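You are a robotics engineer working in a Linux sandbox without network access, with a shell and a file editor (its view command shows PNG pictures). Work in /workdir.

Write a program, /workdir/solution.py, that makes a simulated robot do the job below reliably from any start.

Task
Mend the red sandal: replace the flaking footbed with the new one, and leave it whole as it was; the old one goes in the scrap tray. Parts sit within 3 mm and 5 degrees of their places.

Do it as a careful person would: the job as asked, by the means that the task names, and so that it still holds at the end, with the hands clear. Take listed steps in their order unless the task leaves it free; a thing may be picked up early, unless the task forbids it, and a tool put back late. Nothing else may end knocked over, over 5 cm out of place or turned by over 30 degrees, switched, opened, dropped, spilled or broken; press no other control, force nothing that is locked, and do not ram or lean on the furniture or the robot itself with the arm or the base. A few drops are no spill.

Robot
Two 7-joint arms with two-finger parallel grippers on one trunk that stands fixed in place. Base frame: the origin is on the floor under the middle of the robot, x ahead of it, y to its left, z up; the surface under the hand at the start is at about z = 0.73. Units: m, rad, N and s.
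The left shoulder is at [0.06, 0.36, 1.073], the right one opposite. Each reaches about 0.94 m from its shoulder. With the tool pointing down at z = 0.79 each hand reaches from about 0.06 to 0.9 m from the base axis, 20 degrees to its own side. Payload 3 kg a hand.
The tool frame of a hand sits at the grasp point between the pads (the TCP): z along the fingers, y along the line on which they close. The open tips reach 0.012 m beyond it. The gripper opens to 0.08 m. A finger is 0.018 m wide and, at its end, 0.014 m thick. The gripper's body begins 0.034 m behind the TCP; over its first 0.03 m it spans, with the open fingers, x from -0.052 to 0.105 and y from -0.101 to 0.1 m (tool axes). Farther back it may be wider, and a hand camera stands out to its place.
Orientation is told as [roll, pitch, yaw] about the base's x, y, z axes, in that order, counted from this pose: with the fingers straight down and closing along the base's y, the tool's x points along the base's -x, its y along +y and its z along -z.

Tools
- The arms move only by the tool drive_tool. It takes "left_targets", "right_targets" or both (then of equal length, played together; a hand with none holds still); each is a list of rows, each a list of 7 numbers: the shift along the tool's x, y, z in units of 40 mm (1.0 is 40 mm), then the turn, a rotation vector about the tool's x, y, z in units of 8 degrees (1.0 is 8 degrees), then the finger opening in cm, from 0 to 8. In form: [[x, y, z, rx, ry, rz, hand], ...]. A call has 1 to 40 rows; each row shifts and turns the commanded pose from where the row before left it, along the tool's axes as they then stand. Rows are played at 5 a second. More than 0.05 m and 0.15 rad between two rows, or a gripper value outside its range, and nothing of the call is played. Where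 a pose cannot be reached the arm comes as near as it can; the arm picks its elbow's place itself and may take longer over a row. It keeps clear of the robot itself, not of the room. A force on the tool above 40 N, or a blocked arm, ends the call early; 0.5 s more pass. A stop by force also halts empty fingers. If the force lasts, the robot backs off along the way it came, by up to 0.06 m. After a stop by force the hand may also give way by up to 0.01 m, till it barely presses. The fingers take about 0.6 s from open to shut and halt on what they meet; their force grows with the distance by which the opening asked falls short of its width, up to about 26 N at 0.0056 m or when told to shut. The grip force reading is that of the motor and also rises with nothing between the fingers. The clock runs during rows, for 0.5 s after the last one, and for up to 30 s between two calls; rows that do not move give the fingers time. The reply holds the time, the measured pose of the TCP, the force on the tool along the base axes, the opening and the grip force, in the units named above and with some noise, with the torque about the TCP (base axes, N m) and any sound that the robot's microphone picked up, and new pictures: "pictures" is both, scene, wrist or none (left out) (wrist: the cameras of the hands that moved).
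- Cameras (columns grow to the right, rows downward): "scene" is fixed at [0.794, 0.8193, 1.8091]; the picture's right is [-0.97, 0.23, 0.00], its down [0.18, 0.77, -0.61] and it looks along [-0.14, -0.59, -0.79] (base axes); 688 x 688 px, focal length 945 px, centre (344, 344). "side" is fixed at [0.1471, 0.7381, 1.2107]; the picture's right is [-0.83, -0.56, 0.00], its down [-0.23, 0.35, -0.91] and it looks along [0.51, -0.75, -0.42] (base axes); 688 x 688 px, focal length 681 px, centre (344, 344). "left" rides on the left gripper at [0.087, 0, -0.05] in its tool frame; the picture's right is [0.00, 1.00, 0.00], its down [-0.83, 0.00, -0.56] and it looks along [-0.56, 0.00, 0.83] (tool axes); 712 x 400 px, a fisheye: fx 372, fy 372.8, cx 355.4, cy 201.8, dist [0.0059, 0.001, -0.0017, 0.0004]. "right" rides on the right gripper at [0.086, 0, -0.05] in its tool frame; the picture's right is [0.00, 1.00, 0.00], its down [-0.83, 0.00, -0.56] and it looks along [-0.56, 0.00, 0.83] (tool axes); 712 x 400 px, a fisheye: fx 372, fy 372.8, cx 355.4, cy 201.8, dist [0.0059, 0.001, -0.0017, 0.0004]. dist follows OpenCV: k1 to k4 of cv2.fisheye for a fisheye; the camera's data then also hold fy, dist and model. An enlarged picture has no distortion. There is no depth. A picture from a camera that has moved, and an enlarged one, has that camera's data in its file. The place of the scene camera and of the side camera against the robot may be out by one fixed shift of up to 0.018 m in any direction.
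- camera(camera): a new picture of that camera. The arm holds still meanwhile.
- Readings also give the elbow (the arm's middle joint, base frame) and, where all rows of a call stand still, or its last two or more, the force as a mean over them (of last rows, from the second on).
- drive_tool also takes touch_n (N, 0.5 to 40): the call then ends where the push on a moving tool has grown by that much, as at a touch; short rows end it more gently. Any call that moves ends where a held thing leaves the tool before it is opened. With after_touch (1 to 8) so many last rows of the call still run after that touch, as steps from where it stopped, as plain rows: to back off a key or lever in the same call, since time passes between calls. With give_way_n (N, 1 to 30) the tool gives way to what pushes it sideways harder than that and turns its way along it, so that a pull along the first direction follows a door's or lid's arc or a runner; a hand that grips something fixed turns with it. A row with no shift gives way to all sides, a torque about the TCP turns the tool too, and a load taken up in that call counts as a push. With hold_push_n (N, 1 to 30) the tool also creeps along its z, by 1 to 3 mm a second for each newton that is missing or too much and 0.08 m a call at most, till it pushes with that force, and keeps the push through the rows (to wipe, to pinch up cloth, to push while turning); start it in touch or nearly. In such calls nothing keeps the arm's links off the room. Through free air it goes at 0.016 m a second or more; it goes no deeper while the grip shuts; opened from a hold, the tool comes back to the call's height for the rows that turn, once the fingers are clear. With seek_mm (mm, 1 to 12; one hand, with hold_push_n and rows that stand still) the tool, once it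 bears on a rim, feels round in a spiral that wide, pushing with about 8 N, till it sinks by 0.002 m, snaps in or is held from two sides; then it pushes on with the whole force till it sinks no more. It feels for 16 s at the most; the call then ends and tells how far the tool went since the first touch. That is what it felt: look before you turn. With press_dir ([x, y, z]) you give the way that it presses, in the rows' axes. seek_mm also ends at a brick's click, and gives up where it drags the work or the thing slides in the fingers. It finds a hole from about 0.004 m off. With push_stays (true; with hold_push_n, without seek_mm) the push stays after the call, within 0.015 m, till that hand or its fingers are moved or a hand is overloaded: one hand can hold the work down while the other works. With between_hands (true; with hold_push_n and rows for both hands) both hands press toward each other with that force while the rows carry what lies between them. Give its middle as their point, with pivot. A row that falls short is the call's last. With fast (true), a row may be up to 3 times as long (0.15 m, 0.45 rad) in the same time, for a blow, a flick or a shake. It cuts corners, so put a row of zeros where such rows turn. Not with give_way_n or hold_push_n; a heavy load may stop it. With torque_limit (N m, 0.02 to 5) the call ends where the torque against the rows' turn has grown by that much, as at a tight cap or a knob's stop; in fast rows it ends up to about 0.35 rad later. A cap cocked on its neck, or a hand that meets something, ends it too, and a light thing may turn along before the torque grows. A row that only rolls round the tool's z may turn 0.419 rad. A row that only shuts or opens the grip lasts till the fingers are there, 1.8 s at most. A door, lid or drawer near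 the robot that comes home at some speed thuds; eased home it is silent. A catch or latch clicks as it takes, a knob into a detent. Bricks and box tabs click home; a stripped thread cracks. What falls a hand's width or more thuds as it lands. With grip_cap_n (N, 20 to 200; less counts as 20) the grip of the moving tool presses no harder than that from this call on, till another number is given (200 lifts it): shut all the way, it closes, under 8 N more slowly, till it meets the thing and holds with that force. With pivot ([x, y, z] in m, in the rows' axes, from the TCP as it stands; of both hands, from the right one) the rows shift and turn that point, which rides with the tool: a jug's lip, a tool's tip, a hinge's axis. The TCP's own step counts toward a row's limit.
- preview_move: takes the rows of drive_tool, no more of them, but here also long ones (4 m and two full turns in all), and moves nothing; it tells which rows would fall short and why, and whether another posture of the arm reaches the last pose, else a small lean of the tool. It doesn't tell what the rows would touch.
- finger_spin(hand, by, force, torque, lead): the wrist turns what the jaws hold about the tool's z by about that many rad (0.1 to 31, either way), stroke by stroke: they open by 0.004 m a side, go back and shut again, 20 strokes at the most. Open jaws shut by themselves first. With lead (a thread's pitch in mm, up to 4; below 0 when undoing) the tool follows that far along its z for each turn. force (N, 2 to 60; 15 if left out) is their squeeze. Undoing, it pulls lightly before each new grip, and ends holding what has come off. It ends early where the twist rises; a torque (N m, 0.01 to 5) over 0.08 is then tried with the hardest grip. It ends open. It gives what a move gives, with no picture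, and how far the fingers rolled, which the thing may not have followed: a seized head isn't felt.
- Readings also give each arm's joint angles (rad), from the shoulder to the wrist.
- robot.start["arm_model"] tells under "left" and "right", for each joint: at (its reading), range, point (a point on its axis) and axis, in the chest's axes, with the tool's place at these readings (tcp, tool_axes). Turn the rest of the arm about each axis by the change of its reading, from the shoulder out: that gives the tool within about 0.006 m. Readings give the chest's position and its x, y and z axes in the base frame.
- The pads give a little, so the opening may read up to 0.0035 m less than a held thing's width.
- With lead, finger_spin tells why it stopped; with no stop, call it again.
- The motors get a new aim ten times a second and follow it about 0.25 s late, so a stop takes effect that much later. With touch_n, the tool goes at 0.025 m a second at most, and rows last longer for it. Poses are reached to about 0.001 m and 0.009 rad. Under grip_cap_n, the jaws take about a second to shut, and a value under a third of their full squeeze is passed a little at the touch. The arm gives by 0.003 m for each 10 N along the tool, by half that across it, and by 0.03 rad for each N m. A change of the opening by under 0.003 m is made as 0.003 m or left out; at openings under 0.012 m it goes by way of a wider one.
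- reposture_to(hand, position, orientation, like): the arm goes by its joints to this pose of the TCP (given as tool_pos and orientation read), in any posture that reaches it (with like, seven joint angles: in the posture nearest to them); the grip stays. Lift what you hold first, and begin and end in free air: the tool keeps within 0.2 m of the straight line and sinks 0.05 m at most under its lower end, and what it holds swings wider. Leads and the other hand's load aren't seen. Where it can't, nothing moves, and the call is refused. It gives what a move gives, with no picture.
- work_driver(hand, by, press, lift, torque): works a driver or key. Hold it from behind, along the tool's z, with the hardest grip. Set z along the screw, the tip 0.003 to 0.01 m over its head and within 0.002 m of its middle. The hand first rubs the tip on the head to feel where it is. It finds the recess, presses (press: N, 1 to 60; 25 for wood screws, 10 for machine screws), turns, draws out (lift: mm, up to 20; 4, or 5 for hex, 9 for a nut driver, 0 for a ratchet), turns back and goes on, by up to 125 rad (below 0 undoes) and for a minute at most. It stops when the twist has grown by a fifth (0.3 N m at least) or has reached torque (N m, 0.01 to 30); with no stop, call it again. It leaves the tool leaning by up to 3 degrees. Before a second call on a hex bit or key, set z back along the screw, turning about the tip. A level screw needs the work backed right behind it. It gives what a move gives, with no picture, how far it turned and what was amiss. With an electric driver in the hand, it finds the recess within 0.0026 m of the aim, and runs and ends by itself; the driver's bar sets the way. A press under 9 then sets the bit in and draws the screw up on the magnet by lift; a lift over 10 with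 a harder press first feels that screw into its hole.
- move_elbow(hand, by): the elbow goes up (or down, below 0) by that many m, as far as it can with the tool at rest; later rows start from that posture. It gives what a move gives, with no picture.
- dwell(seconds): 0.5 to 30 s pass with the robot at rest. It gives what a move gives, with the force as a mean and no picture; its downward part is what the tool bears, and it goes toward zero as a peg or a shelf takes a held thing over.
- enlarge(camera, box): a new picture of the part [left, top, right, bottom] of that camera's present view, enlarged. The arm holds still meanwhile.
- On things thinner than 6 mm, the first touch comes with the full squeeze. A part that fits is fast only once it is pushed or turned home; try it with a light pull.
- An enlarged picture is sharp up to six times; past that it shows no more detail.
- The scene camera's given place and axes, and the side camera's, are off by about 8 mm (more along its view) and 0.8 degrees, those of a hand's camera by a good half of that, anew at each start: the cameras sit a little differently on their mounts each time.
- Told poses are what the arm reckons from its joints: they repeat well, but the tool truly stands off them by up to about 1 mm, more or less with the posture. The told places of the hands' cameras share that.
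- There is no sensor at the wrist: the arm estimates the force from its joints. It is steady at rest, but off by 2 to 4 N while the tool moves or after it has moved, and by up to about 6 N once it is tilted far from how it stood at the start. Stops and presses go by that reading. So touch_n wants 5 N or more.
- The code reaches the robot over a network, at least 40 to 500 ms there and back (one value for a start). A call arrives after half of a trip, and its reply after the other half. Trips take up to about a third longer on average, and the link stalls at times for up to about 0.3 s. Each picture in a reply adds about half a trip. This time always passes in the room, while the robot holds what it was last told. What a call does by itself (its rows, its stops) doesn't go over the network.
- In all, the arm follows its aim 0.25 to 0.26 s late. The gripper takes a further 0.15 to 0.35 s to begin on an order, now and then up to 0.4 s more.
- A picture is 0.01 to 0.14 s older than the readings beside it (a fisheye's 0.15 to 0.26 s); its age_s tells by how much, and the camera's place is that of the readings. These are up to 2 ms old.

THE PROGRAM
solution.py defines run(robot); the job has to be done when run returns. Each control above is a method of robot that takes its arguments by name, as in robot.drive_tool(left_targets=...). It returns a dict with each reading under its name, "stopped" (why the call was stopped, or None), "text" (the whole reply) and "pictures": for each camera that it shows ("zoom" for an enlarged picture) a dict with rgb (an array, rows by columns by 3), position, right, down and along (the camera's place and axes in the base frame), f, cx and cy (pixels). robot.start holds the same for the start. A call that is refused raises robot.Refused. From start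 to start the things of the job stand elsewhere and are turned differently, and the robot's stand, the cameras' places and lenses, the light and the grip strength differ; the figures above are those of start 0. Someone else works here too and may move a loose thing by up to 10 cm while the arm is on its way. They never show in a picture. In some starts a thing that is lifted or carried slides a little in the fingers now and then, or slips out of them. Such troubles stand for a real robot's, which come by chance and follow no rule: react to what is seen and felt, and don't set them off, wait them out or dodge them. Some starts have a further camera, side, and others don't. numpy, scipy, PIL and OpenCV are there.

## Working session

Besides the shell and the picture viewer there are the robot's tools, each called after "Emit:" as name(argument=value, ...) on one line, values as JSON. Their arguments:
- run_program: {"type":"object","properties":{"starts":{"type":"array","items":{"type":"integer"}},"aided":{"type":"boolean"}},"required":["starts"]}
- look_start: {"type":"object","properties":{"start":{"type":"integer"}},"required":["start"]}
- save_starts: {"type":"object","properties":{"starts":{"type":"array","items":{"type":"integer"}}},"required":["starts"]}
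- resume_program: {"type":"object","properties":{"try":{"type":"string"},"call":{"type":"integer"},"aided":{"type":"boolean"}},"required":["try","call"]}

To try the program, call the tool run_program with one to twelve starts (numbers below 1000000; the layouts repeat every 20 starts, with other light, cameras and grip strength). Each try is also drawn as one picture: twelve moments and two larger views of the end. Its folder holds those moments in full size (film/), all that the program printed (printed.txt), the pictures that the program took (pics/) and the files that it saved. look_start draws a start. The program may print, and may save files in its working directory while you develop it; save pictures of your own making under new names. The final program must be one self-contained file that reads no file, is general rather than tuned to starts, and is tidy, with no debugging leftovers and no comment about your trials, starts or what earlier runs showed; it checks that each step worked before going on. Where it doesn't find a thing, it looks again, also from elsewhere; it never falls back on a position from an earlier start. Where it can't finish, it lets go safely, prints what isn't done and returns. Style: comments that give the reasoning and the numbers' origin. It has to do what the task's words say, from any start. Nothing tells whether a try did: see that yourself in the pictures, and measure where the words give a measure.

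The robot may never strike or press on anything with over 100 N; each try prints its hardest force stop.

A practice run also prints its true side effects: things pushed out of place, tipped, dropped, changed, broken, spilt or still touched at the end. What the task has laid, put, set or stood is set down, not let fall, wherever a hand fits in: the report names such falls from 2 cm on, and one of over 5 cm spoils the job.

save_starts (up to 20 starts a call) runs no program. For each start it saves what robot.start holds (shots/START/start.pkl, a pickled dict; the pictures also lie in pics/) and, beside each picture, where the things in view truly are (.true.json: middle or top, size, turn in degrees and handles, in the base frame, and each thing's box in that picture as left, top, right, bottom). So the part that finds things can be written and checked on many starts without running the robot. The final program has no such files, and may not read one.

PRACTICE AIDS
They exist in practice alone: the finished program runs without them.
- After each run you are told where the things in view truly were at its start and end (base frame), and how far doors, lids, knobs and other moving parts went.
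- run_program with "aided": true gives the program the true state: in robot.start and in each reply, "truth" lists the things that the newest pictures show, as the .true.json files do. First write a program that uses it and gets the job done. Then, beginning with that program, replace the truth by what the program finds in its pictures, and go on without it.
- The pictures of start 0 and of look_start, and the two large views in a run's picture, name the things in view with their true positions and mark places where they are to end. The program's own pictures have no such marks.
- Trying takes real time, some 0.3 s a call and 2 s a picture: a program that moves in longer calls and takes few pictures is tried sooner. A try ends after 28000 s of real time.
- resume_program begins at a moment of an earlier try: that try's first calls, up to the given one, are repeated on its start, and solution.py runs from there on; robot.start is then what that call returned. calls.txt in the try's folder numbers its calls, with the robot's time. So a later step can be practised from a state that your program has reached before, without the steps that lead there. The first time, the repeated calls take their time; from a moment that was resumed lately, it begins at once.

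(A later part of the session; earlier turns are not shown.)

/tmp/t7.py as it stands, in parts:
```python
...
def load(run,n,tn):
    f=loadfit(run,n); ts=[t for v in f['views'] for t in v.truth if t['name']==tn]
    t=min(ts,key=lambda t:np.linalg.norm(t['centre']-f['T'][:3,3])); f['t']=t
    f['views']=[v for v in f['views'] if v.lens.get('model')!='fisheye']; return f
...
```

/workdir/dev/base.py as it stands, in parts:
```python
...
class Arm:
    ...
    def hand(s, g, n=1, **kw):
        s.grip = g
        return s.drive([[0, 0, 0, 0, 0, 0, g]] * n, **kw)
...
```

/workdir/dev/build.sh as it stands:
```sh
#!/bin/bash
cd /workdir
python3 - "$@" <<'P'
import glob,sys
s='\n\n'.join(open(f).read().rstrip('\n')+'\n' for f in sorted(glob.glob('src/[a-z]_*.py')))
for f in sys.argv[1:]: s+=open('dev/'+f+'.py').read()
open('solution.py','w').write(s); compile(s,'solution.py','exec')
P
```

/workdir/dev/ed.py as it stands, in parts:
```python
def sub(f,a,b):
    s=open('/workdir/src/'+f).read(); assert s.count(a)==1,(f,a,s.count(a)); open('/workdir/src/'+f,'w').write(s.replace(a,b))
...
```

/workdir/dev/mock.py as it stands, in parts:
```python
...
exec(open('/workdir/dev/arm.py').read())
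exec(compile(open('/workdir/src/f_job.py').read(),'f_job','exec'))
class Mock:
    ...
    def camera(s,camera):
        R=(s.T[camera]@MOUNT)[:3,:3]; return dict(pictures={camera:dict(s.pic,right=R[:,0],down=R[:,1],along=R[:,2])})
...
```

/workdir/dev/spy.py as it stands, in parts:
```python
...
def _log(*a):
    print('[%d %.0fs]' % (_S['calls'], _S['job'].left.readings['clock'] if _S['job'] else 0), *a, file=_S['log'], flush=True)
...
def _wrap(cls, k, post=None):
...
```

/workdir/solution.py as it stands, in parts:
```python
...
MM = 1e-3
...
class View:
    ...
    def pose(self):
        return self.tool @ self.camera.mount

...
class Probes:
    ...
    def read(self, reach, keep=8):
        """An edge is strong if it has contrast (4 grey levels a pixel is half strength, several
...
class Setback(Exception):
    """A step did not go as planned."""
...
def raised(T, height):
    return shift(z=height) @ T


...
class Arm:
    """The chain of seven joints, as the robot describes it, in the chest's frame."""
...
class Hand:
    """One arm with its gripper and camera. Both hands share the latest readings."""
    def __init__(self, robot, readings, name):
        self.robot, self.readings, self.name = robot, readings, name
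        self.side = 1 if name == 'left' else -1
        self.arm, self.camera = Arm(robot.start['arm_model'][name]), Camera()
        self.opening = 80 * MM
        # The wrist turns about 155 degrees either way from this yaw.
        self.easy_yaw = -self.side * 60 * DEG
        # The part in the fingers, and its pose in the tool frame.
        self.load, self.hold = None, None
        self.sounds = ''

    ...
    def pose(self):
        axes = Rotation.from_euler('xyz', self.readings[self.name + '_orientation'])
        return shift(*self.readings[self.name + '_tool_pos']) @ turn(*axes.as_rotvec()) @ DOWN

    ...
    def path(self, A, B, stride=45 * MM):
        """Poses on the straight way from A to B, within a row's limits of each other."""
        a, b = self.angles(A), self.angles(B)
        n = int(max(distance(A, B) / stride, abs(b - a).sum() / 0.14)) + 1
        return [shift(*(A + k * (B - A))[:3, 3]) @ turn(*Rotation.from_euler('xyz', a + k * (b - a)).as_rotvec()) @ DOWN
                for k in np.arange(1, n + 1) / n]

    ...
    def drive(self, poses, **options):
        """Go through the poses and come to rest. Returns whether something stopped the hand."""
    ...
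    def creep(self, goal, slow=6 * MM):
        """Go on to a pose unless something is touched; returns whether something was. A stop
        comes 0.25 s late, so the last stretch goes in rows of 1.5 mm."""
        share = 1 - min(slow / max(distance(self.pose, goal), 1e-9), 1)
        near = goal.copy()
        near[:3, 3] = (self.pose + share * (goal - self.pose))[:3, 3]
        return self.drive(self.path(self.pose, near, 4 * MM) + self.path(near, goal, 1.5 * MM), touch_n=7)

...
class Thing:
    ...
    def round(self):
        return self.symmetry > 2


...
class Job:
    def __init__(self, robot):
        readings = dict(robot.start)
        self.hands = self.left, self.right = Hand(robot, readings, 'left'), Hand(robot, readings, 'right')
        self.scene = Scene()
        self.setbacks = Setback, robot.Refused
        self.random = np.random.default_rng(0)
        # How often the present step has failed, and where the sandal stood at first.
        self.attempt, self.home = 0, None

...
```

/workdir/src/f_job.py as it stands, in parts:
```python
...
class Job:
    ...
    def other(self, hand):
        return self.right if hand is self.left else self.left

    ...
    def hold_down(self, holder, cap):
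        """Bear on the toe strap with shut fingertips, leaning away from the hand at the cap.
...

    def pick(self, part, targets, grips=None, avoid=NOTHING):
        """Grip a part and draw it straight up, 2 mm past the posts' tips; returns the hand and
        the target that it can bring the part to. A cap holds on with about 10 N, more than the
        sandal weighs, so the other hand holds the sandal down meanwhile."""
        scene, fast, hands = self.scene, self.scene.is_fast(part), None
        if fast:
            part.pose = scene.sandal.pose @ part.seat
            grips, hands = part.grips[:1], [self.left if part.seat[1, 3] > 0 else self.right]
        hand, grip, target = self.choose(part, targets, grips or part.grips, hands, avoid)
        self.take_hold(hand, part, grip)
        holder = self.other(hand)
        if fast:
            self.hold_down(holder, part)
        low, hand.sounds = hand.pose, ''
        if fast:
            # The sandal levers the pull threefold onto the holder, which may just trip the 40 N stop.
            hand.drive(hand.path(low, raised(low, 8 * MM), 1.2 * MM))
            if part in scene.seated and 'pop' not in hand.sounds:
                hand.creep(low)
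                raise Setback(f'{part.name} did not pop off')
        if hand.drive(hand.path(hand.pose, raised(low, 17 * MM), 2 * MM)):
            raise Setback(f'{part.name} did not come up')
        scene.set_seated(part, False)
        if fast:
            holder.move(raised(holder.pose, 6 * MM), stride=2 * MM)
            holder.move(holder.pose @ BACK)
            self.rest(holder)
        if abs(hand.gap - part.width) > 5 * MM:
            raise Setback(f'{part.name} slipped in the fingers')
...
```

```bash
cd /workdir; grep -c "passed its limit at 40" runs/02[0-5]_start*/spy.txt | grep -v ':0'; echo; grep -h "pop, pop" runs/*/spy.txt | wc -l; grep -l "pop, pop" runs/*/spy.txt; grep -h "heard: pop" runs/02[0-5]*/spy.txt | cut -d"'" -f2- | sort | uniq -c | sort -rn | cut -c1-200; cat src/b_parts.py
```

```text
runs/020_start0/spy.txt:1
runs/020_start2/spy.txt:2
runs/024_start2/spy.txt:1
runs/024_start9/spy.txt:1
runs/025_start2/spy.txt:1
runs/025_start3/spy.txt:4
runs/025_start9/spy.txt:1

1
runs/025_start2/spy.txt
    123 heard: pop']
      1 heard: pop, pop', 'stopped in row 4 (right hand): the force on the tool passed its limit at 40 N (the readings are from after the stop); the commanded pose is now the measured one']
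      1 heard: pop', 'stopped in row 5 (right hand): the force on the tool passed its limit at 40 N (the readings are from after the stop); the commanded pose is now the measured one']
      1 heard: pop', 'stopped in row 5 (left hand): the force on the tool passed its limit at 40 N (the readings are from after the stop); the commanded pose is now the measured one']
      1 heard: pop', 'stopped in row 4 (right hand): the force on the tool passed its limit at 40 N (the readings are from after the stop); the commanded pose is now the measured one']
# ---------------------------------------------------------------------------------------------
# The things of the job. All sizes are in mm and were measured in the hand cameras' pictures.
# Each thing's origin is the middle of its underside; x points to the toe.
# ---------------------------------------------------------------------------------------------

POSTS = [(-60, 49), (55, 58), (-60, -49), (55, -58)]
SOLE_TOP, FOOTBED_TOP, TAB_TOP = 19, 24, 27
OUTLINE = np.array([pair.split(',') for pair in """
    122.5,7.1 120.9,12.4 117.3,18.2 111.3,24.6 103.2,31.6 96,36.5 88.3,40.6 80.5,43.1
    72.5,44.4 68.8,46.6 67.1,49.2 65.7,51.7 65.2,59.8 63.9,63.4 61.7,65.6 59.4,67.4 54.4,68.5
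    49.3,66.8 45.9,63.5 44.5,59.6 44.3,52.4 43.6,49.3 42,46.3 39.2,44.1 1.3,30.7 -16.7,25.7
    -26.2,23.8 -36.9,24.1 -42.4,25.3 -46.1,27.1 -48.1,30.1 -49.5,33.2 -49.4,49.5 -50.9,54.3
    -53.7,57.2 -57.1,59.1 -60.4,59.4 -64.2,58.7 -67.1,56.5 -69.5,53.6 -70.4,49.9 -70.8,41.4
    -72.4,38.5 -74.7,35.7 -79.5,34.1 -92.2,34.3 -99,33 -106.3,29.8 -112.9,24.3 -117.2,18.8
    -120.2,12.8 -122.3,4.9 -122.5,-2.4 -121.6,-8.5 -119.5,-14.5 -116.5,-19.9 -112.1,-25.2
    -106.1,-30 -98.8,-33.1 -91.6,-34.3 -79.5,-34.1 -75.2,-35.6 -73,-37.9 -71,-40.9 -70.4,-50
    -69.6,-53.6 -66.7,-56.9 -63.8,-58.8 -60.8,-59.4 -57.8,-59.2 -54.9,-58 -52.5,-56.3
    -50.9,-54 -49.6,-50.9 -49.5,-39.5 -48.2,-35.3 -46.1,-32.9 -43.3,-30.8 -40,-30.3
    -36.4,-30.1 -25,-31.9 38.2,-45.6 41.1,-47.4 43.3,-50.5 44.3,-53.5 44.6,-60.2 46.5,-64.5
    50.4,-67.4 55.3,-68.6 60.6,-66.9 62.7,-64.9 64.5,-62.6 65.5,-59 65.5,-48.7 67.8,-43.8
    71.4,-41.3 80.5,-38.3 87.7,-34.8 94.8,-30.1 102.9,-23.1 110.6,-15.3 117.7,-6.3 121.4,0.8
    """.split()], float)


def subdivided(outline, longest):
    return np.vstack([np.linspace(a, b, int(np.linalg.norm(b - a) // longest) + 1, endpoint=False)
                      for a, b in zip(outline, np.roll(outline, -1, axis=0))])


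def post_solid(x=0.0, y=0.0):
    return lathe([(2.8, 0), (2.8, 12), (1.5, 15)], BRASS, x, y, n=12)


def sole_solids():
    """The footbed's outline with a scalloped waist, on a thin dark outsole, with four posts."""
    x, y = subdivided(OUTLINE, 6).T
    waist = np.where((x > -45) & (x < 40), 20.8 + (x + 10) ** 2 / 75, np.inf)
    outline = np.c_[x, np.clip(y, -waist, waist)]
    return ([plate(outline, [], (4, SOLE_TOP), BROWN, RED), block((-105, 90), (-19, 19), (0, 4), BLANK)]
            + [moved(post_solid(*post), z=SOLE_TOP) for post in POSTS])


def footbed_solids(paint):
    holes = [circle(x, y, 3.5, 12) for x, y in POSTS] + [circle(-90, 0, 8.9)]
    vertices, faces, paints = plate(subdivided(OUTLINE, 9), holes, (0.2, 4.9), paint, ANY)
    toe = (vertices[faces, 0].mean(1) > 66) & (paints == paint)
    return [(vertices, faces, np.where(toe, RED, paints))]


def tab_solids(x, y, root, back, front):
    """A strap's two flat tabs, each with a hole for a post at (x, +-y)."""
    a = np.linspace(0.15, np.pi - 0.15, 11)
    end = np.c_[x + 10.5 * np.cos(a), y + 10.5 * np.sin(a)]
    outline = subdivided(np.vstack([[(back, root), (front, root)], end]), 8)
    tab = plate(outline, [circle(x, y, 3.55, 12)], (0, 3), RED, RED)
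    return [tab, mirrored(tab)]


def toe_strap_solids():
    """An arch that widens towards its top, with a pale stripe down the middle."""
    u = np.linspace(0, np.pi, 29)
    u -= 0.175 * np.sin(4 * u)
    y, z = 45 * np.sign(np.cos(u)) * abs(np.cos(u)) ** 0.66, 40.7 * abs(np.sin(u)) ** 0.85
    along = unit(np.gradient(np.c_[y, z], axis=0))
    inner = np.c_[y - 2.2 * along[:, 1], np.maximum(z + 2.2 * along[:, 0], 0)]
    half = 14.6 + 4.4 * z / 40.7
    rings = [np.c_[k * half, y, z] for k in (-1, -0.34, 0.34, 1)] + [np.c_[k * half, inner] for k in (1, -1)]
    return [loft(np.stack(rings, 1), [RED, WHITE, RED, RED, DARK, RED])] + tab_solids(0, 58, 44, -14.8, 14.8)


def band_solid(path, z, closed=False):
    """Upright leather, 1.9 mm thick and lined inside, along an anticlockwise path."""
    along = unit(np.roll(path, -1, axis=0) - np.roll(path, 1, axis=0) if closed else np.gradient(path, axis=0))
    inner = path - 1.9 * along[:, ::-1] * [1, -1]
    rings = [level(path, z[0]), level(path, z[1]), level(inner, z[1]), level(inner, z[0])]
    return loft(np.stack(rings, 1), [RED, RED, DARK, RED], closed)


def ankle_strap_solids():
    """A heel cup, two uprights and an oval ring with a buckle."""
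    ring = band_solid(circle(0, 0, 1, 36) * [41.2, 31.2] + [1, 0], (52, 64), closed=True)
    heel = circle(0, 0, 1, 36)[9:28] * [37.6, 33.1] + [-3.9, 0]
    cup = band_solid(np.vstack([[(32, 30.9), (2, 33)], heel, [(2, -33), (32, -30.9)]]), (0, 23.7))
    upright = loft([level([(x, y), (x + 14, y), (x + 14, y - 1.9), (x, y - 1.9)], z)
                    for x, y, z in [(-3.4, 32.9, 23.7), (-5.4, 32, 52)]], [RED, RED, DARK, RED], ends=(BLANK, BLANK))
    buckle = block((7, 26), (-36, -30), (49, 65), BLANK)
    return [ring, cup, upright, mirrored(upright), buckle] + tab_solids(18, 49, 31, 2.6, 33.1)


def tray_solids():
    """A shallow pan with a rolled rim. Its foot is rounded and in shadow, so it shows no edge."""
    def rim(inset, z):
        corner = circle(135, 78.5, 14 - inset, 16)[:5]
        return level(np.vstack([corner, corner[::-1] * [-1, 1], -corner, corner[::-1] * [1, -1]]), z)
    rings = [rim(9, 0), rim(1.5, 25), rim(0, 27), rim(1.5, 29), rim(4, 29), rim(11, 4)]
    return [loft(rings, [[BLANK]] + [[GREY]] * 4, ends=(GREY, GREY))]


def finger_solids():
    """One finger in the tool frame, its pad's face at y = 0: a dark pad on a white shank."""
    corner = circle(4, 6.6, 4.8, 16)[:5]
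    half = np.vstack([[(8.8, -6.2)], corner])
    profile = np.vstack([half, half[::-1] * [-1, 1]])
    n = len(profile)
    tip = loft([np.insert(profile, 1, y, axis=1) for y in (0, 9.3, 14.1)],
               [[DARK] * n, [WHITE] * (n - 1) + [BLANK]], ends=(DARK, WHITE))
    shank = loft([level([(-9, a), (9, a), (9, b), (-9, b)], z) for a, b, z in [(8.3, 16, -6.3), (20, 36, -34)]], BLANK)
    return [tip, shank]


TRAY_RIM = np.array([147, 90, 25]) * MM
CAP_PROFILE = [(0.3, 8), (3, 8), (3, 0), (6.8, 0), (6.8, 8), (6.6, 10.1), (3.6, 11.7), (0.5, 12.1)]
PAD_PROFILE = [(8, 0), (8, 5), (17.7, 5), (17.9, 13.6), (10, 14.6), (1, 15)]

FINGER = Mesh(finger_solids(), 1.0)
POST = Mesh([post_solid()], 0.7)
```

```bash
cd /workdir; cp solution.py /tmp/sol_dev_025.py; cp -r src /tmp/src_025
grep -n -B6 -A3 "passed its limit at 40" runs/025_start3/spy.txt runs/025_start9/spy.txt runs/024_start9/spy.txt runs/020_start0/spy.txt runs/020_start2/spy.txt runs/024_start2/spy.txt| grep -v 'fit.*detect\|reposture\|gaps' | sed 's/runs.//; s/.spy.txt//' | cut -c1-200
```

```text
025_start3-562-[408 786s] slide ['the sandal'] real 1038
025_start3-564-[412 809s]   fit 425 track red sandal sole sup 0.61 moved [-0.3 -1.6 -0.3] [-0.  0. -0.] err [-0.3 -0.1 -0.2] yaw -1/-1 tilt 0/0
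025_start3-565-[414 815s]   creep right  at [ 0.478 -0.001  0.754] [ 0.  0. -1.] off [-0.3  0.2  0.1] F -0.5
025_start3-566-[415 817s]   shut right gap 60.2 gf 40.5
025_start3-567-[416 817s]    ## moved red sandal sole [0.501, 0.002, 0.747] [0.559, 0.016, 0.747]
025_start3:568:[416 817s]     ['stopped in row 8 (right hand): the force on the tool passed its limit at 40 N (the readings are from after the stop); the commanded pose is now the measured one']
025_start3:569:[416 820s]   !! slide the right hand was stopped (stopped in row 8 (right hand): the force on the tool passed its limit at 40 N (the readings are from after the stop); the commanded pos
025_start3:571:[416 820s]   !! make_way the right hand was stopped (stopped in row 8 (right hand): the force on the tool passed its limit at 40 N (the readings are from after the stop); the commanded 
025_start3:573:[416 820s]   !! recover the right hand was stopped (stopped in row 8 (right hand): the force on the tool passed its limit at 40 N (the readings are from after the stop); the commanded p
025_start3-575-[416 820s] recover ['the heel pad'] real 1058
025_start3-576-[417 821s]   shut right gap 60.2 gf 40.1
--
025_start9-49-[80 156s] set_aside ['the left front cap'] real 249
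025_start9-51-[84 160s]   fit 24 track red sandal sole sup 0.59 moved [-0.2  0.3  0. ] [ 0.1 -0.1  0.2] err [-0.7  0.   0.1] yaw -1/-1 tilt 0/0
025_start9-52-[86 166s]   creep left  at [0.557 0.061 0.773] [  0. -18. -91.] off [ 0.4  0.4 -0.4] F -0.3
025_start9-53-[87 167s]   shut left gap 12.9 gf 27.9
025_start9-54-[95 179s]   press right F 9.7 [ 0.5558 -0.0062  0.8104]
025_start9:55:[96 179s]     ['heard: pop', 'stopped in row 4 (right hand): the force on the tool passed its limit at 40 N (the readings are from after the stop); the commanded pose is now the measured
025_start9-56-[103 192s]   fit 25 see_hold brass cap sup 0.64 moved [-0.9  0.  -0. ] [ 0.1  0.4 -0. ] err [-0.3 -0.4  1.2] yaw -91/-1 tilt 1/0
025_start9-57-[103 192s]   fit 26 see_hold brass cap sup 0.69 moved [-1.6  0.1  0.9] [ 0.1  3.5 -0. ] err [-0.3 -1.7  0.6] yaw -91/-1 tilt 4/0
025_start9-58-[104 195s]   creep left  at [0.521 0.109 0.747] [ -0. -18. -91.] off [ 0.5 -0.1 -0.1] F -1.6
--
024_start9-548-[570 949s]   DETECT the right rear cap sup 0.43 [ 0.415 -0.091  0.733] err [0.1 0.5 1.9] yaw -59/166 tilt 0/130
024_start9-549-[570 949s] put_on ['the right rear cap'] real 1095
024_start9-552-[576 962s]   fit 352 track brass cap sup 0.36 moved [ 1.5  1.5 -0.5] [0. 0. 0.] err [1.6 2.  1.3] yaw -59/166 tilt 0/130
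024_start9-553-[578 969s]   creep right  at [ 0.413 -0.09   0.749] [ -0. -18.  30.] off [-0.6  0.2  0.5] F 2.3
024_start9:554:[579 969s]     ['stopped in row 1 (right hand): the force on the tool passed its limit at 40 N (the readings are from after the stop); the commanded pose is now the measured one']
024_start9-555-[579 970s]   shut right gap 10.7 gf 27.9
--
020_start0-64-[109 201s] set_aside ['the right rear cap'] real 379
020_start0-66-[114 209s]   fit 28 track red sandal sole sup 0.57 moved [-0.9 -1.1  0.2] [ 0.   0.2 -0. ] err [-0.1 -0.5  0.6] yaw -1/-1 tilt 0/0
020_start0-67-[116 216s]   creep right  at [ 0.437 -0.02   0.773] [  0. -18.  89.] off [-0.1 -0.1 -0.3] F 1.4
020_start0-68-[117 217s]   shut right gap 13.0 gf 26.1
020_start0-69-[126 231s]   press left F 11.2 [0.5455 0.0227 0.8095]
020_start0:70:[127 231s]     ['heard: pop', 'stopped in row 5 (left hand): the force on the tool passed its limit at 40 N (the readings are from after the stop); the commanded pose is now the measured
020_start0-72-[134 244s]   fit 29 see_hold brass cap sup 0.63 moved [-0.6  0.1  0. ] [-0.1 -0.1  0.1] err [-0.5 -1.1  0.5] yaw 89/-1 tilt 0/0
020_start0-73-[134 244s]   fit 30 see_hold brass cap sup 0.63 moved [-1.   0.1  0.3] [-0.1 -0.2  0.1] err [-0.6 -0.5  0.3] yaw 89/-1 tilt 0/0
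--
020_start2-42-[55 114s]   fit 20 track red sandal sole sup 0.59 moved [-0.4 -0.5 -0.3] [ 0.2 -0.3  0.1] err [-0.7 -0.3  0.2] yaw -2/-2 tilt 0/0
020_start2-43-[57 120s]   creep left  at [0.442 0.056 0.773] [ -0. -18. -92.] off [ 0.5  0.1 -0.5] F 2.6
020_start2-44-[58 122s]   shut left gap 13.0 gf 24.1
020_start2-45-[66 134s]   press right F 10.2 [0.5471 0.0089 0.8098]
020_start2-46-[67 134s]     ['heard: pop']
020_start2:47:[69 138s]     ['stopped in row 2 (right hand): the force on the tool passed its limit at 40 N (the readings are from after the stop); the commanded pose is now the measured one']
020_start2:48:[69 139s]   !! set_aside the right hand was stopped (stopped in row 2 (right hand): the force on the tool passed its limit at 40 N (the readings are from after the stop); the commanded p
020_start2-50-[69 139s] recover ['the left rear cap'] real 289
020_start2-51-[70 140s]   shut left gap 13.0 gf 24.0
--
024_start2-41-[55 119s]   fit 20 track red sandal sole sup 0.57 moved [-0.8 -0.1 -0.7] [ 0.3 -0.2  0.2] err [-0.9 -0.3  0.1] yaw -2/-2 tilt 0/0
024_start2-42-[57 126s]   creep left  at [0.441 0.057 0.774] [ -0. -18. -92.] off [ 0.5 -0.   0.7] F 2.5
024_start2-43-[60 130s]   shut left gap 13.1 gf 24.1
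024_start2-44-[68 142s]   press right F 10.2 [0.547  0.0099 0.8098]
024_start2:45:[69 142s]     ['heard: pop', 'stopped in row 5 (right hand): the force on the tool passed its limit at 40 N (the readings are from after the stop); the commanded pose is now the measured
024_start2-47-[77 156s]   fit 21 see_hold brass cap sup 0.64 moved [-1.6  0.3 -0. ] [ 0.   0.8 -0.1] err [-0.  -1.3  0.2] yaw -92/-2 tilt 1/1
024_start2-48-[77 156s]   fit 22 see_hold brass cap sup 0.67 moved [-1.3  0.3  0.2] [ 0.   4.2 -0.1] err [-0.1 -1.5 -0.1] yaw -92/-2 tilt 4/1
```

```bash
cd /workdir; dev/build.sh; cat >> solution.py <<'E'

def run(robot):
    readings = dict(robot.start)
    L, R = Hand(robot, readings, 'left'), Hand(robot, readings, 'right')
    L.opening = R.opening = 0
    print(L.pose[:3,3], R.pose[:3,3], readings['left_ft_force'], readings['right_ft_force'])
    low = L.pose
    for k in range(1, 16):
        L.sounds = ''
        st = L.drive([raised(L.pose, 0.6*MM)])
        print(k, np.round((L.pose-low)[:3,3]*1000,1), np.round(R.pose[:3,3]*1000,1), readings['left_ft_force'], readings['right_ft_force'], L.sounds, st, L.gap)
    r = robot.camera(camera='scene')
    r = robot.camera(camera='left')
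    r = robot.camera(camera='right')
E
sed -i 's/^        self.hands = self.left, self.right = Hand/        self.hands = self.left, self.right = Hand/' solution.py; python3 - <<'E'
s=open('/workdir/solution.py').read()
s=s.replace("Arm(robot.start['arm_model'][name])","Arm(robot.start['arm_model'][name]) if 'arm_model' in robot.start else None")
open('/workdir/solution.py','w').write(s)
E
```

```text
(no output)
```

Emit:
resume_program(try="025_start2", call=67)

```text
start 2: the program ran to its end; ended at 162 s after 18 calls; force stops 0; side effects: rs toe strap is still touched; rs cap3 is still touched; picture: runs/026_start2/film.png
truly, at the start (base frame, m): red sandal sole middle [0.614, 0.106, 0.747], turned -121.0 degrees; new footbed middle [0.672, 0.34, 0.748], turned 0.0 degrees; heel pad middle [0.661, 0.184, 0.757], turned -121.0 degrees; toe strap middle [0.586, 0.059, 0.775], turned -121.0 degrees; ankle strap middle [0.654, 0.173, 0.786], turned -121.0 degrees; brass cap middle [0.536, 0.089, 0.763], turned -121.0 degrees; brass cap middle [0.636, 0.029, 0.763], turned -121.0 degrees; brass cap middle [0.603, 0.183, 0.763], turned -121.0 degrees; brass cap middle [0.687, 0.133, 0.763], turned -121.0 degrees; flaking footbed middle [0.614, 0.106, 0.751], turned -121.0 degrees; scrap tray top [0.581, -0.23, 0.734], turned -78.0 degrees; scrap tray middle [0.581, -0.23, 0.745], turned -78.0 degrees; leaflet middle [0.909, 0.026, 0.863], turned -94.0 degrees
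truly, at the end (base frame, m): red sandal sole middle [0.5, 0.002, 0.747], turned -2.0 degrees; new footbed middle [0.672, 0.34, 0.748], turned 0.0 degrees; heel pad middle [0.41, 0.007, 0.757], turned -9.0 degrees; toe strap middle [0.555, 0.0, 0.775], turned -1.0 degrees; ankle strap middle [0.423, 0.006, 0.786], turned -2.0 degrees; brass cap middle [0.553, -0.057, 0.763], turned -2.0 degrees; brass cap middle [0.557, 0.058, 0.763], turned -2.0 degrees; brass cap middle [0.438, -0.044, 0.763], turned -2.0 degrees; brass cap middle [0.441, 0.054, 0.772], turned -2.0 degrees; flaking footbed middle [0.5, 0.002, 0.751], turned -2.0 degrees; scrap tray middle [0.581, -0.23, 0.745], turned -78.0 degrees; leaflet middle [0.909, 0.026, 0.863], turned -94.0 degrees
[0.4414 0.0566 0.7734] [0.5471 0.0085 0.8098] [1.3, 1.6, 3.1] [-2.1, 0.5, 13.4]
1 [0. 0. 0.] [547.1   8.5 809.8] [1.3, 1.6, 3.1] [-2.1, 0.5, 13.5]  False 0.013
2 [0. 0. 0.] [547.2   8.5 809.8] [2.3, 1.2, -0.1] [-2.3, 0.5, 13.5]  False 0.013
3 [-0.4 -0.2  2.3] [547.2   8.4 809.8] [0.3, 0.8, 0.4] [-1.9, 0.3, 13.2] heard: pop False 0.013
4 [-0.4 -0.4  1.9] [547.2   8.5 809.8] [0.3, 0.7, 0.5] [-1.8, 0.7, 13.2]  False 0.013
5 [-0.4 -0.3  3. ] [547.3   8.5 809.8] [1.3, 0.6, 1.2] [-1.7, 0.8, 13.1]  False 0.013
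6 [-0.6 -0.3  3.9] [547.3   8.5 809.8] [0.8, 0.0, 1.6] [-1.7, 0.7, 13.3]  False 0.013
7 [-0.6 -0.3  3.9] [547.3   8.5 809.8] [0.7, -0.1, 1.6] [-1.8, 0.8, 13.3]  False 0.013
8 [-0.9 -0.3  5.1] [547.3   8.5 809.8] [0.7, -0.2, 1.7] [-1.6, 0.9, 13.2]  False 0.013
9 [-0.8 -0.3  5.1] [547.3   8.5 809.8] [0.7, -0.2, 1.7] [-1.6, 0.8, 13.2]  False 0.013
10 [ 0.1 -0.1  6.2] [547.3   8.5 809.8] [0.7, -1.5, 1.5] [-1.5, 0.9, 13.1]  False 0.013
11 [ 0.  -0.1  6.2] [547.3   8.5 809.8] [0.6, -1.5, 1.5] [-1.6, 0.9, 13.2]  False 0.013
12 [-0.3 -0.3  7.2] [547.4   8.5 809.8] [0.8, -1.0, 0.9] [-1.5, 0.8, 13.1]  False 0.013
13 [-0.5 -0.3  8.3] [547.4   8.5 809.8] [0.7, -0.7, 1.0] [-1.3, 0.8, 13.4]  False 0.013
14 [-0.5 -0.3  8.2] [547.4   8.5 809.8] [0.7, -0.7, 1.1] [-1.3, 1.0, 13.1]  False 0.013
15 [-0.5  0.   9.5] [547.4   8.5 809.8] [1.4, -0.4, 0.9] [-1.3, 0.7, 13.2]  False 0.013
```

```bash
cd /workdir; cat /tmp/plan1; grep -v 'fit.*detect\|reposture\|gaps\|settle\|clearance\|ELBOW\|explained\|preview' runs/025_start9/spy.txt | grep -n -B8 -A22 "left the tool" | cut -c1-190 | head -130
```

```text
{0:[('set_aside','left rear','drop',0.6,1),('put_on','right front','drop',0.5,1)],
1:[('set_aside','ankle','drop',0.7,1),('put_on','toe','drop',0.4,1)],
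2:[('set_aside','toe','drop',0.4,1),('put_on','ankle','drop',0.6,1)],
3:[('set_aside','pad','drop',0.4,1),('put_on','pad','drop',0.85,1)],
4:[('scrap','old','drop',0.1,1),('put_on','new','drop',0.7,1)],
5:[('scrap','old','drop',0.6,1),('put_on','new','drop',0.8,2)],
6:[('set_aside','left front','move','sandal',(0.04,-0.05,8)),('scrap','old','move','tray',(-0.06,0.05,10)),('put_on','right rear','move','right rear',(0.03,-0.06,0))],
7:[('put_on','new','move','new',(0.05,0.06,10)),('put_on','pad','move','pad',(-0.02,0.02,0)),('put_on','toe','move','sandal',(0.02,0.02,5))],
8:[('set_aside','left front','drop',0.0,1),('set_aside','right rear','drop',0.2,1),('put_on','left rear','drop',1.0,1)],
9:[('put_on','right rear','drop',0.8,1),('put_on','left front','drop',0.1,1),('put_on','left rear','drop',0.9,1)],
10:[('set_aside','ankle','drop',0.1,1),('put_on','toe','drop',0.9,1)],
11:[('scrap','old','drop',0.35,1),('put_on','new','drop',0.15,1)]}
83-[211 377s]   fit 45 see_hold heel pad sup 0.58 moved [-0.6 -0.  -0. ] [ 0.1 -0.1  0.1] err [ 0.3 -0.1 -0. ] yaw -1/-4 tilt 0/0
84-[211 377s]   fit 46 see_hold heel pad sup 0.58 moved [-0.6 -0.  -0. ] [ 0.1 -0.1  0.1] err [ 0.3 -0.1  0. ] yaw -1/-4 tilt 0/0
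85-[212 381s]   creep right  at [ 0.415 -0.12   0.75 ] [ 0.  0. -1.] off [ 0.5 -0.2 -0.2] F 1.2
86-[216 384s]   fit 47 track heel pad sup 0.55 moved [-0.   0.1  0. ] [ 0. -0. -0.] err [-0.   0.1  1.1] yaw -1/-5 tilt 0/0
87-[216 384s] scrap ['the old footbed'] real 526
88-[219 387s]   fit 48 track red sandal sole sup 0.58 moved [-0.   0.2  0.1] [0.1 0.  0.1] err [-0.  -0.1  0.5] yaw -1/-1 tilt 0/0
89-[221 394s]   creep right  at [ 0.478 -0.003  0.755] [-0.  0. -1.] off [ 0.2  0.2 -0.3] F 1.6
90-[222 395s]   shut right gap 60.7 gf 27.8
91:[224 398s]     ['stopped in row 5 (right hand): the held thing left the tool; the commanded pose is now the measured one']
92:[224 400s]   !! scrap the right hand was stopped (stopped in row 5 (right hand): the held thing left the tool; the commanded pose is now the measured one)
93-[224 400s] recover ['the old footbed'] real 538
94-[225 401s]   shut right gap 0.0 gf 21.8
95-[226 403s] find ['the old footbed'] real 539
96-[236 416s]   DETECT the old footbed sup 0.63 [0.499 0.001 0.75 ] err [-0.7  0.9  1.4] yaw -1/-1 tilt 0/0
97-[249 443s]   DETECT the old footbed sup 0.65 [0.5   0.001 0.749] err [-0.2  0.7  1. ] yaw -1/-1 tilt 0/0
98-[249 443s]   fit 81 track red sandal sole sup 0.56 moved [-0.3  0.7  2.5] [ 0.   0.1 -0.1] err [-0.3  0.6  3. ] yaw -1/-1 tilt 0/0
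99-[249 443s]   FOUND the old footbed [0.5   0.001 0.749] err [-0.2  0.7  1. ] yaw -1/-1 tilt 0/0
100-[249 443s] scrap ['the old footbed'] real 594
101-[254 458s]   fit 82 track flaking footbed sup 0.62 moved [-0.2 -0.1  0.1] [ 0.   0.1 -0.1] err [-0.5  0.7  1.1] yaw -1/-1 tilt 0/0
102-[256 465s]   creep right  at [ 0.478 -0.002  0.755] [ 0.  0. -1.] off [0.4 0.8 0.2] F 0.9
103-[258 468s]   shut right gap 60.3 gf 28.0
104:[260 470s]     ['stopped in row 8 (right hand): the held thing left the tool; the commanded pose is now the measured one']
105:[260 473s]   !! scrap the right hand was stopped (stopped in row 8 (right hand): the held thing left the tool; the commanded pose is now the measured one)
106-[260 473s] recover ['the old footbed'] real 610
107-[261 474s]   shut right gap 0.0 gf 20.7
108-[262 476s] find ['the old footbed'] real 611
109-[271 487s]   DETECT the old footbed sup 0.68 [ 0.543 -0.121  0.74 ] err [-0.8  0.8  0.9] yaw 2/2 tilt 7/7
110-[281 510s]   DETECT the old footbed sup 0.69 [ 0.543 -0.121  0.74 ] err [-0.9  0.3  0.5] yaw 2/2 tilt 7/7
111-[281 510s]   FOUND the old footbed [ 0.543 -0.121  0.741] err [-0.9  0.3  1.2] yaw 2/2 tilt 7/7
112-[281 510s] scrap ['the old footbed'] real 670
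113-[284 523s]   fit 115 track flaking footbed sup 0.70 moved [ 0.2  0.1 -0.4] [-0.1  0.1  0.1] err [-0.6  0.4  0.8] yaw 2/2 tilt 7/7
114-[286 529s]   creep right  at [ 0.522 -0.127  0.754] [7. 2. 2.] off [ 0.1 -0.3  0. ] F 0.3
115-[287 531s]   shut right gap 60.7 gf 27.9
116-[290 537s]   fit 116 see_hold flaking footbed sup 0.58 moved [-4.7 -0.2  0.1] [0.1 0.4 1.3] err [0.4 1.  0.6] yaw -14/-14 tilt 0/0
117-[290 537s]   fit 117 see_hold flaking footbed sup 0.60 moved [-4.7 -0.2  0.2] [0.1 0.4 1.3] err [0.4 1.  0.6] yaw -14/-14 tilt 0/0
118-[290 537s]   fit 118 track scrap tray sup 0.54 moved [0.1 0.6 0. ] [0. 0. 0.] err [-1.7  2.1  0.6] yaw 167/-103 tilt 0/0
119-[296 543s]   fit 119 see_hold flaking footbed sup 0.55 moved [ 0.  -0.   0.1] [ 0.   0.2 -0. ] err [0.6 0.7 1. ] yaw -13/-13 tilt 1/1
120-[296 543s]   fit 120 see_hold flaking footbed sup 0.55 moved [ 0.  -0.   0.2] [-0.   0.3 -0. ] err [0.6 0.7 0.9] yaw -13/-13 tilt 1/1
121-[297 546s]   creep right  at [ 0.586 -0.331  0.757] [  0.  -1. -12.] off [ 0.3  0.1 -0.3] F 2.0
122-[300 550s]   fit 121 track flaking footbed sup 0.56 moved [ 0.1 -0.  -0.1] [ 0.1  0.  -0.1] err [-0.6  1.   1. ] yaw -13/-13 tilt 0/0
123-[300 550s]   fit 122 track scrap tray sup 0.50 moved [ 0.2 -1.2  0. ] [ 0.   0.  -0.1] err [-1.5  0.9  0.6] yaw 167/-103 tilt 0/0
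124-[300 550s] put_on ['the new footbed'] real 695
125-[306 559s]   fit 123 track new footbed sup 0.74 moved [ 0.7 -0.8 -2. ] [0.2 0.1 0.1] err [-0.5 -0.5  1.1] yaw 0/0 tilt 0/0
126-[308 565s]   creep left  at [0.649 0.236 0.752] [-0.  0.  0.] off [-0.3  0.3  0.2] F 1.4
127-[309 567s]   shut left gap 60.3 gf 27.8
```

```bash
cd /workdir; cat dev/ed.py; python3 - <<'E'
exec(open('dev/ed.py').read())
f='src/f_job.py'
sub(f,'''        low, hand.sounds = hand.pose, ''
        if fast:
            # The sandal levers the pull threefold onto the holder, which may just trip the 40 N stop.
            hand.drive(hand.path(low, raised(low, 8 * MM), 1.2 * MM))
            if part in scene.seated and 'pop' not in hand.sounds:
                hand.creep(low)
                raise Setback(f'{part.name} did not pop off')
        if hand.drive''','''        if hand.drive''')
sub(f,'''        holder = self.other(hand)
        if fast:
            self.hold_down(holder, part)
''','''        holder, low = self.other(hand), hand.pose
        if fast:
            self.hold_down(holder, part)
            self.pop_off(hand, holder)
''')
sub(f,'''    def pick(self, part, targets''','''    def pop_off(self, hand, holder):
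        """Pull a cap in steps of 0.6 mm (2 N) till it pops, or by 6 mm if it is loose already.
        The sandal levers the pull threefold onto the holder, which so feels a cap that sticks."""
        low, idle, hand.sounds = hand.pose, holder.bearing, ''
        for _ in range(10):
            if hand.drive([raised(hand.pose, 0.6 * MM)]) or 'pop' in hand.sounds:
                break
        if holder.bearing > idle + 10 and 'pop' not in hand.sounds:
            hand.creep(low)
            raise Setback(f'{hand.load.name} did not pop off')

    def pick(self, part, targets''')
sub(f,'''A cap holds on with about 10 N, more than the
        sandal weighs,''','''A cap holds on with about 6 N, more than the
        sandal weighs,''')
E
cat >> dev/spy.py <<'E'
_wrap(Job, 'pop_off', lambda j, a, r: _log('  pop_off', a[0].sounds, 'hand F %.1f holder F %.1f' % (a[0].bearing, a[1].bearing)))
E
dev/build.sh; grep -n "def pick" -A22 solution.py
```

```text
def sub(f,a,b):
    s=open('/workdir/src/'+f).read(); assert s.count(a)==1,(f,a,s.count(a)); open('/workdir/src/'+f,'w').write(s.replace(a,b))
def between(f,a,b,new):
    s=open('/workdir/src/'+f).read(); assert s.count(a)==1,(f,a,s.count(a)); i=s.index(a); j=s.index(b,i+1); open('/workdir/src/'+f,'w').write(s[:i]+new+s[j:])
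362:def pick_up(image, uv, outside=None):
363-    """Values of an image at a 2-D array of pixel places."""
364-    uv = uv.astype(np.float32)
365-    border = cv2.BORDER_REPLICATE if outside is None else cv2.BORDER_CONSTANT
366-    return cv2.remap(image, uv[..., 0], uv[..., 1], cv2.INTER_LINEAR, borderMode=border,
367-                     borderValue=outside or 0)
368-
369-
370-class Camera:
371-    """What is learnt about one camera: how it really sits on its mount, and its colour cast."""
372-
373-    def __init__(self):
374-        self.mount = MOUNT
375-        self.tint = None
376-
377-    def learn_tint(self, views):
378-        """Most of the table's middle is bare, so the table's hue is the commonest one there."""
379-        middle = np.mgrid[0.42:0.74:0.003, -0.45:0.45:0.003, TABLE_HEIGHT:1].transpose(1, 2, 3, 0)[:, :, 0]
380-        hues = np.vstack([pick_up(view.hues()[..., :2], view.project(middle))[view.shows(view.project(middle))]
381-                          for view in views])
382-        count, a, b = np.histogram2d(*hues.T, 70, [[-0.7, 0.1], [-0.6, 0.2]])
383-        i, j = np.unravel_index(cv2.GaussianBlur(count, (0, 0), 2).argmax(), count.shape)
384-        self.tint = np.float32([a[i:i + 2].mean(), b[j:j + 2].mean()])
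--
1329:    def pick(self, part, targets, grips=None, avoid=NOTHING):
1330-        """Grip a part and draw it straight up, 2 mm past the posts' tips; returns the hand and
1331-        the target that it can bring the part to. A cap holds on with about 10 N, more than the
1332-        sandal weighs, so the other hand holds the sandal down meanwhile."""
1333-        scene, fast, hands = self.scene, self.scene.is_fast(part), None
1334-        if fast:
1335-            part.pose = scene.sandal.pose @ part.seat
1336-            grips, hands = part.grips[:1], [self.left if part.seat[1, 3] > 0 else self.right]
1337-        hand, grip, target = self.choose(part, targets, grips or part.grips, hands, avoid)
1338-        self.take_hold(hand, part, grip)
1339-        holder = self.other(hand)
1340-        if fast:
1341-            self.hold_down(holder, part)
1342-        low, hand.sounds = hand.pose, ''
1343-        if fast:
1344-            # The sandal levers the pull threefold onto the holder, which may just trip the 40 N stop.
1345-            hand.drive(hand.path(low, raised(low, 8 * MM), 1.2 * MM))
1346-            if part in scene.seated and 'pop' not in hand.sounds:
1347-                hand.creep(low)
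1348-                raise Setback(f'{part.name} did not pop off')
1349-        if hand.drive(hand.path(hand.pose, raised(low, 17 * MM), 2 * MM)):
1350-            raise Setback(f'{part.name} did not come up')
1351-        scene.set_seated(part, False)
Traceback (most recent call last):
  File "<stdin>", line 3, in <module>
  File "<string>", line 2, in sub
FileNotFoundError: [Errno 2] No such file or directory: '/workdir/src/src/f_job.py'
```

```bash
cd /workdir; python3 - <<'E'
exec(open('dev/ed.py').read())
f='f_job.py'
sub(f,'''        low, hand.sounds = hand.pose, ''
        if fast:
            # The sandal levers the pull threefold onto the holder, which may just trip the 40 N stop.
            hand.drive(hand.path(low, raised(low, 8 * MM), 1.2 * MM))
            if part in scene.seated and 'pop' not in hand.sounds:
                hand.creep(low)
                raise Setback(f'{part.name} did not pop off')
        if hand.drive''','''        if hand.drive''')
sub(f,'''        holder = self.other(hand)
        if fast:
            self.hold_down(holder, part)
''','''        holder, low = self.other(hand), hand.pose
        if fast:
            self.hold_down(holder, part)
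            self.pop_off(hand, holder)
''')
sub(f,'''    def pick(self, part, targets''','''    def pop_off(self, hand, holder):
        """Pull a cap in steps of 0.6 mm (2 N) till it pops, or by 6 mm if it is loose already.
        The sandal levers the pull threefold onto the holder, which so feels a cap that sticks."""
        low, idle, hand.sounds = hand.pose, holder.bearing, ''
        for _ in range(10):
            if hand.drive([raised(hand.pose, 0.6 * MM)]) or 'pop' in hand.sounds:
                break
        if holder.bearing > idle + 10 and 'pop' not in hand.sounds:
            hand.creep(low)
            raise Setback(f'{hand.load.name} did not pop off')

    def pick(self, part, targets''')
sub(f,'''A cap holds on with about 10 N, more than the
        sandal weighs,''','''A cap holds on with about 6 N, more than the
        sandal weighs,''')
E
tail -3 dev/spy.py; dev/build.sh; grep -n "def pick(" -A22 solution.py; wc solution.py
```

```text
Job.choose = _ch
_wrap(Job, 'find', lambda j, a, r: _log('  FOUND', a[0].name, np.round(a[0].pose[:3, 3], 3), _err(_name(a[0].mesh), a[0].pose)))
_wrap(Job, 'pop_off', lambda j, a, r: _log('  pop_off', a[0].sounds, 'hand F %.1f holder F %.1f' % (a[0].bearing, a[1].bearing)))
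1340:    def pick(self, part, targets, grips=None, avoid=NOTHING):
1341-        """Grip a part and draw it straight up, 2 mm past the posts' tips; returns the hand and
1342-        the target that it can bring the part to. A cap holds on with about 6 N, more than the
1343-        sandal weighs, so the other hand holds the sandal down meanwhile."""
1344-        scene, fast, hands = self.scene, self.scene.is_fast(part), None
1345-        if fast:
1346-            part.pose = scene.sandal.pose @ part.seat
1347-            grips, hands = part.grips[:1], [self.left if part.seat[1, 3] > 0 else self.right]
1348-        hand, grip, target = self.choose(part, targets, grips or part.grips, hands, avoid)
1349-        self.take_hold(hand, part, grip)
1350-        holder, low = self.other(hand), hand.pose
1351-        if fast:
1352-            self.hold_down(holder, part)
1353-            self.pop_off(hand, holder)
1354-        if hand.drive(hand.path(hand.pose, raised(low, 17 * MM), 2 * MM)):
1355-            raise Setback(f'{part.name} did not come up')
1356-        scene.set_seated(part, False)
1357-        if fast:
1358-            holder.move(raised(holder.pose, 6 * MM), stride=2 * MM)
1359-            holder.move(holder.pose @ BACK)
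1360-            self.rest(holder)
1361-        if abs(hand.gap - part.width) > 5 * MM:
1362-            raise Setback(f'{part.name} slipped in the fingers')
 1724 11282 88740 solution.py
```

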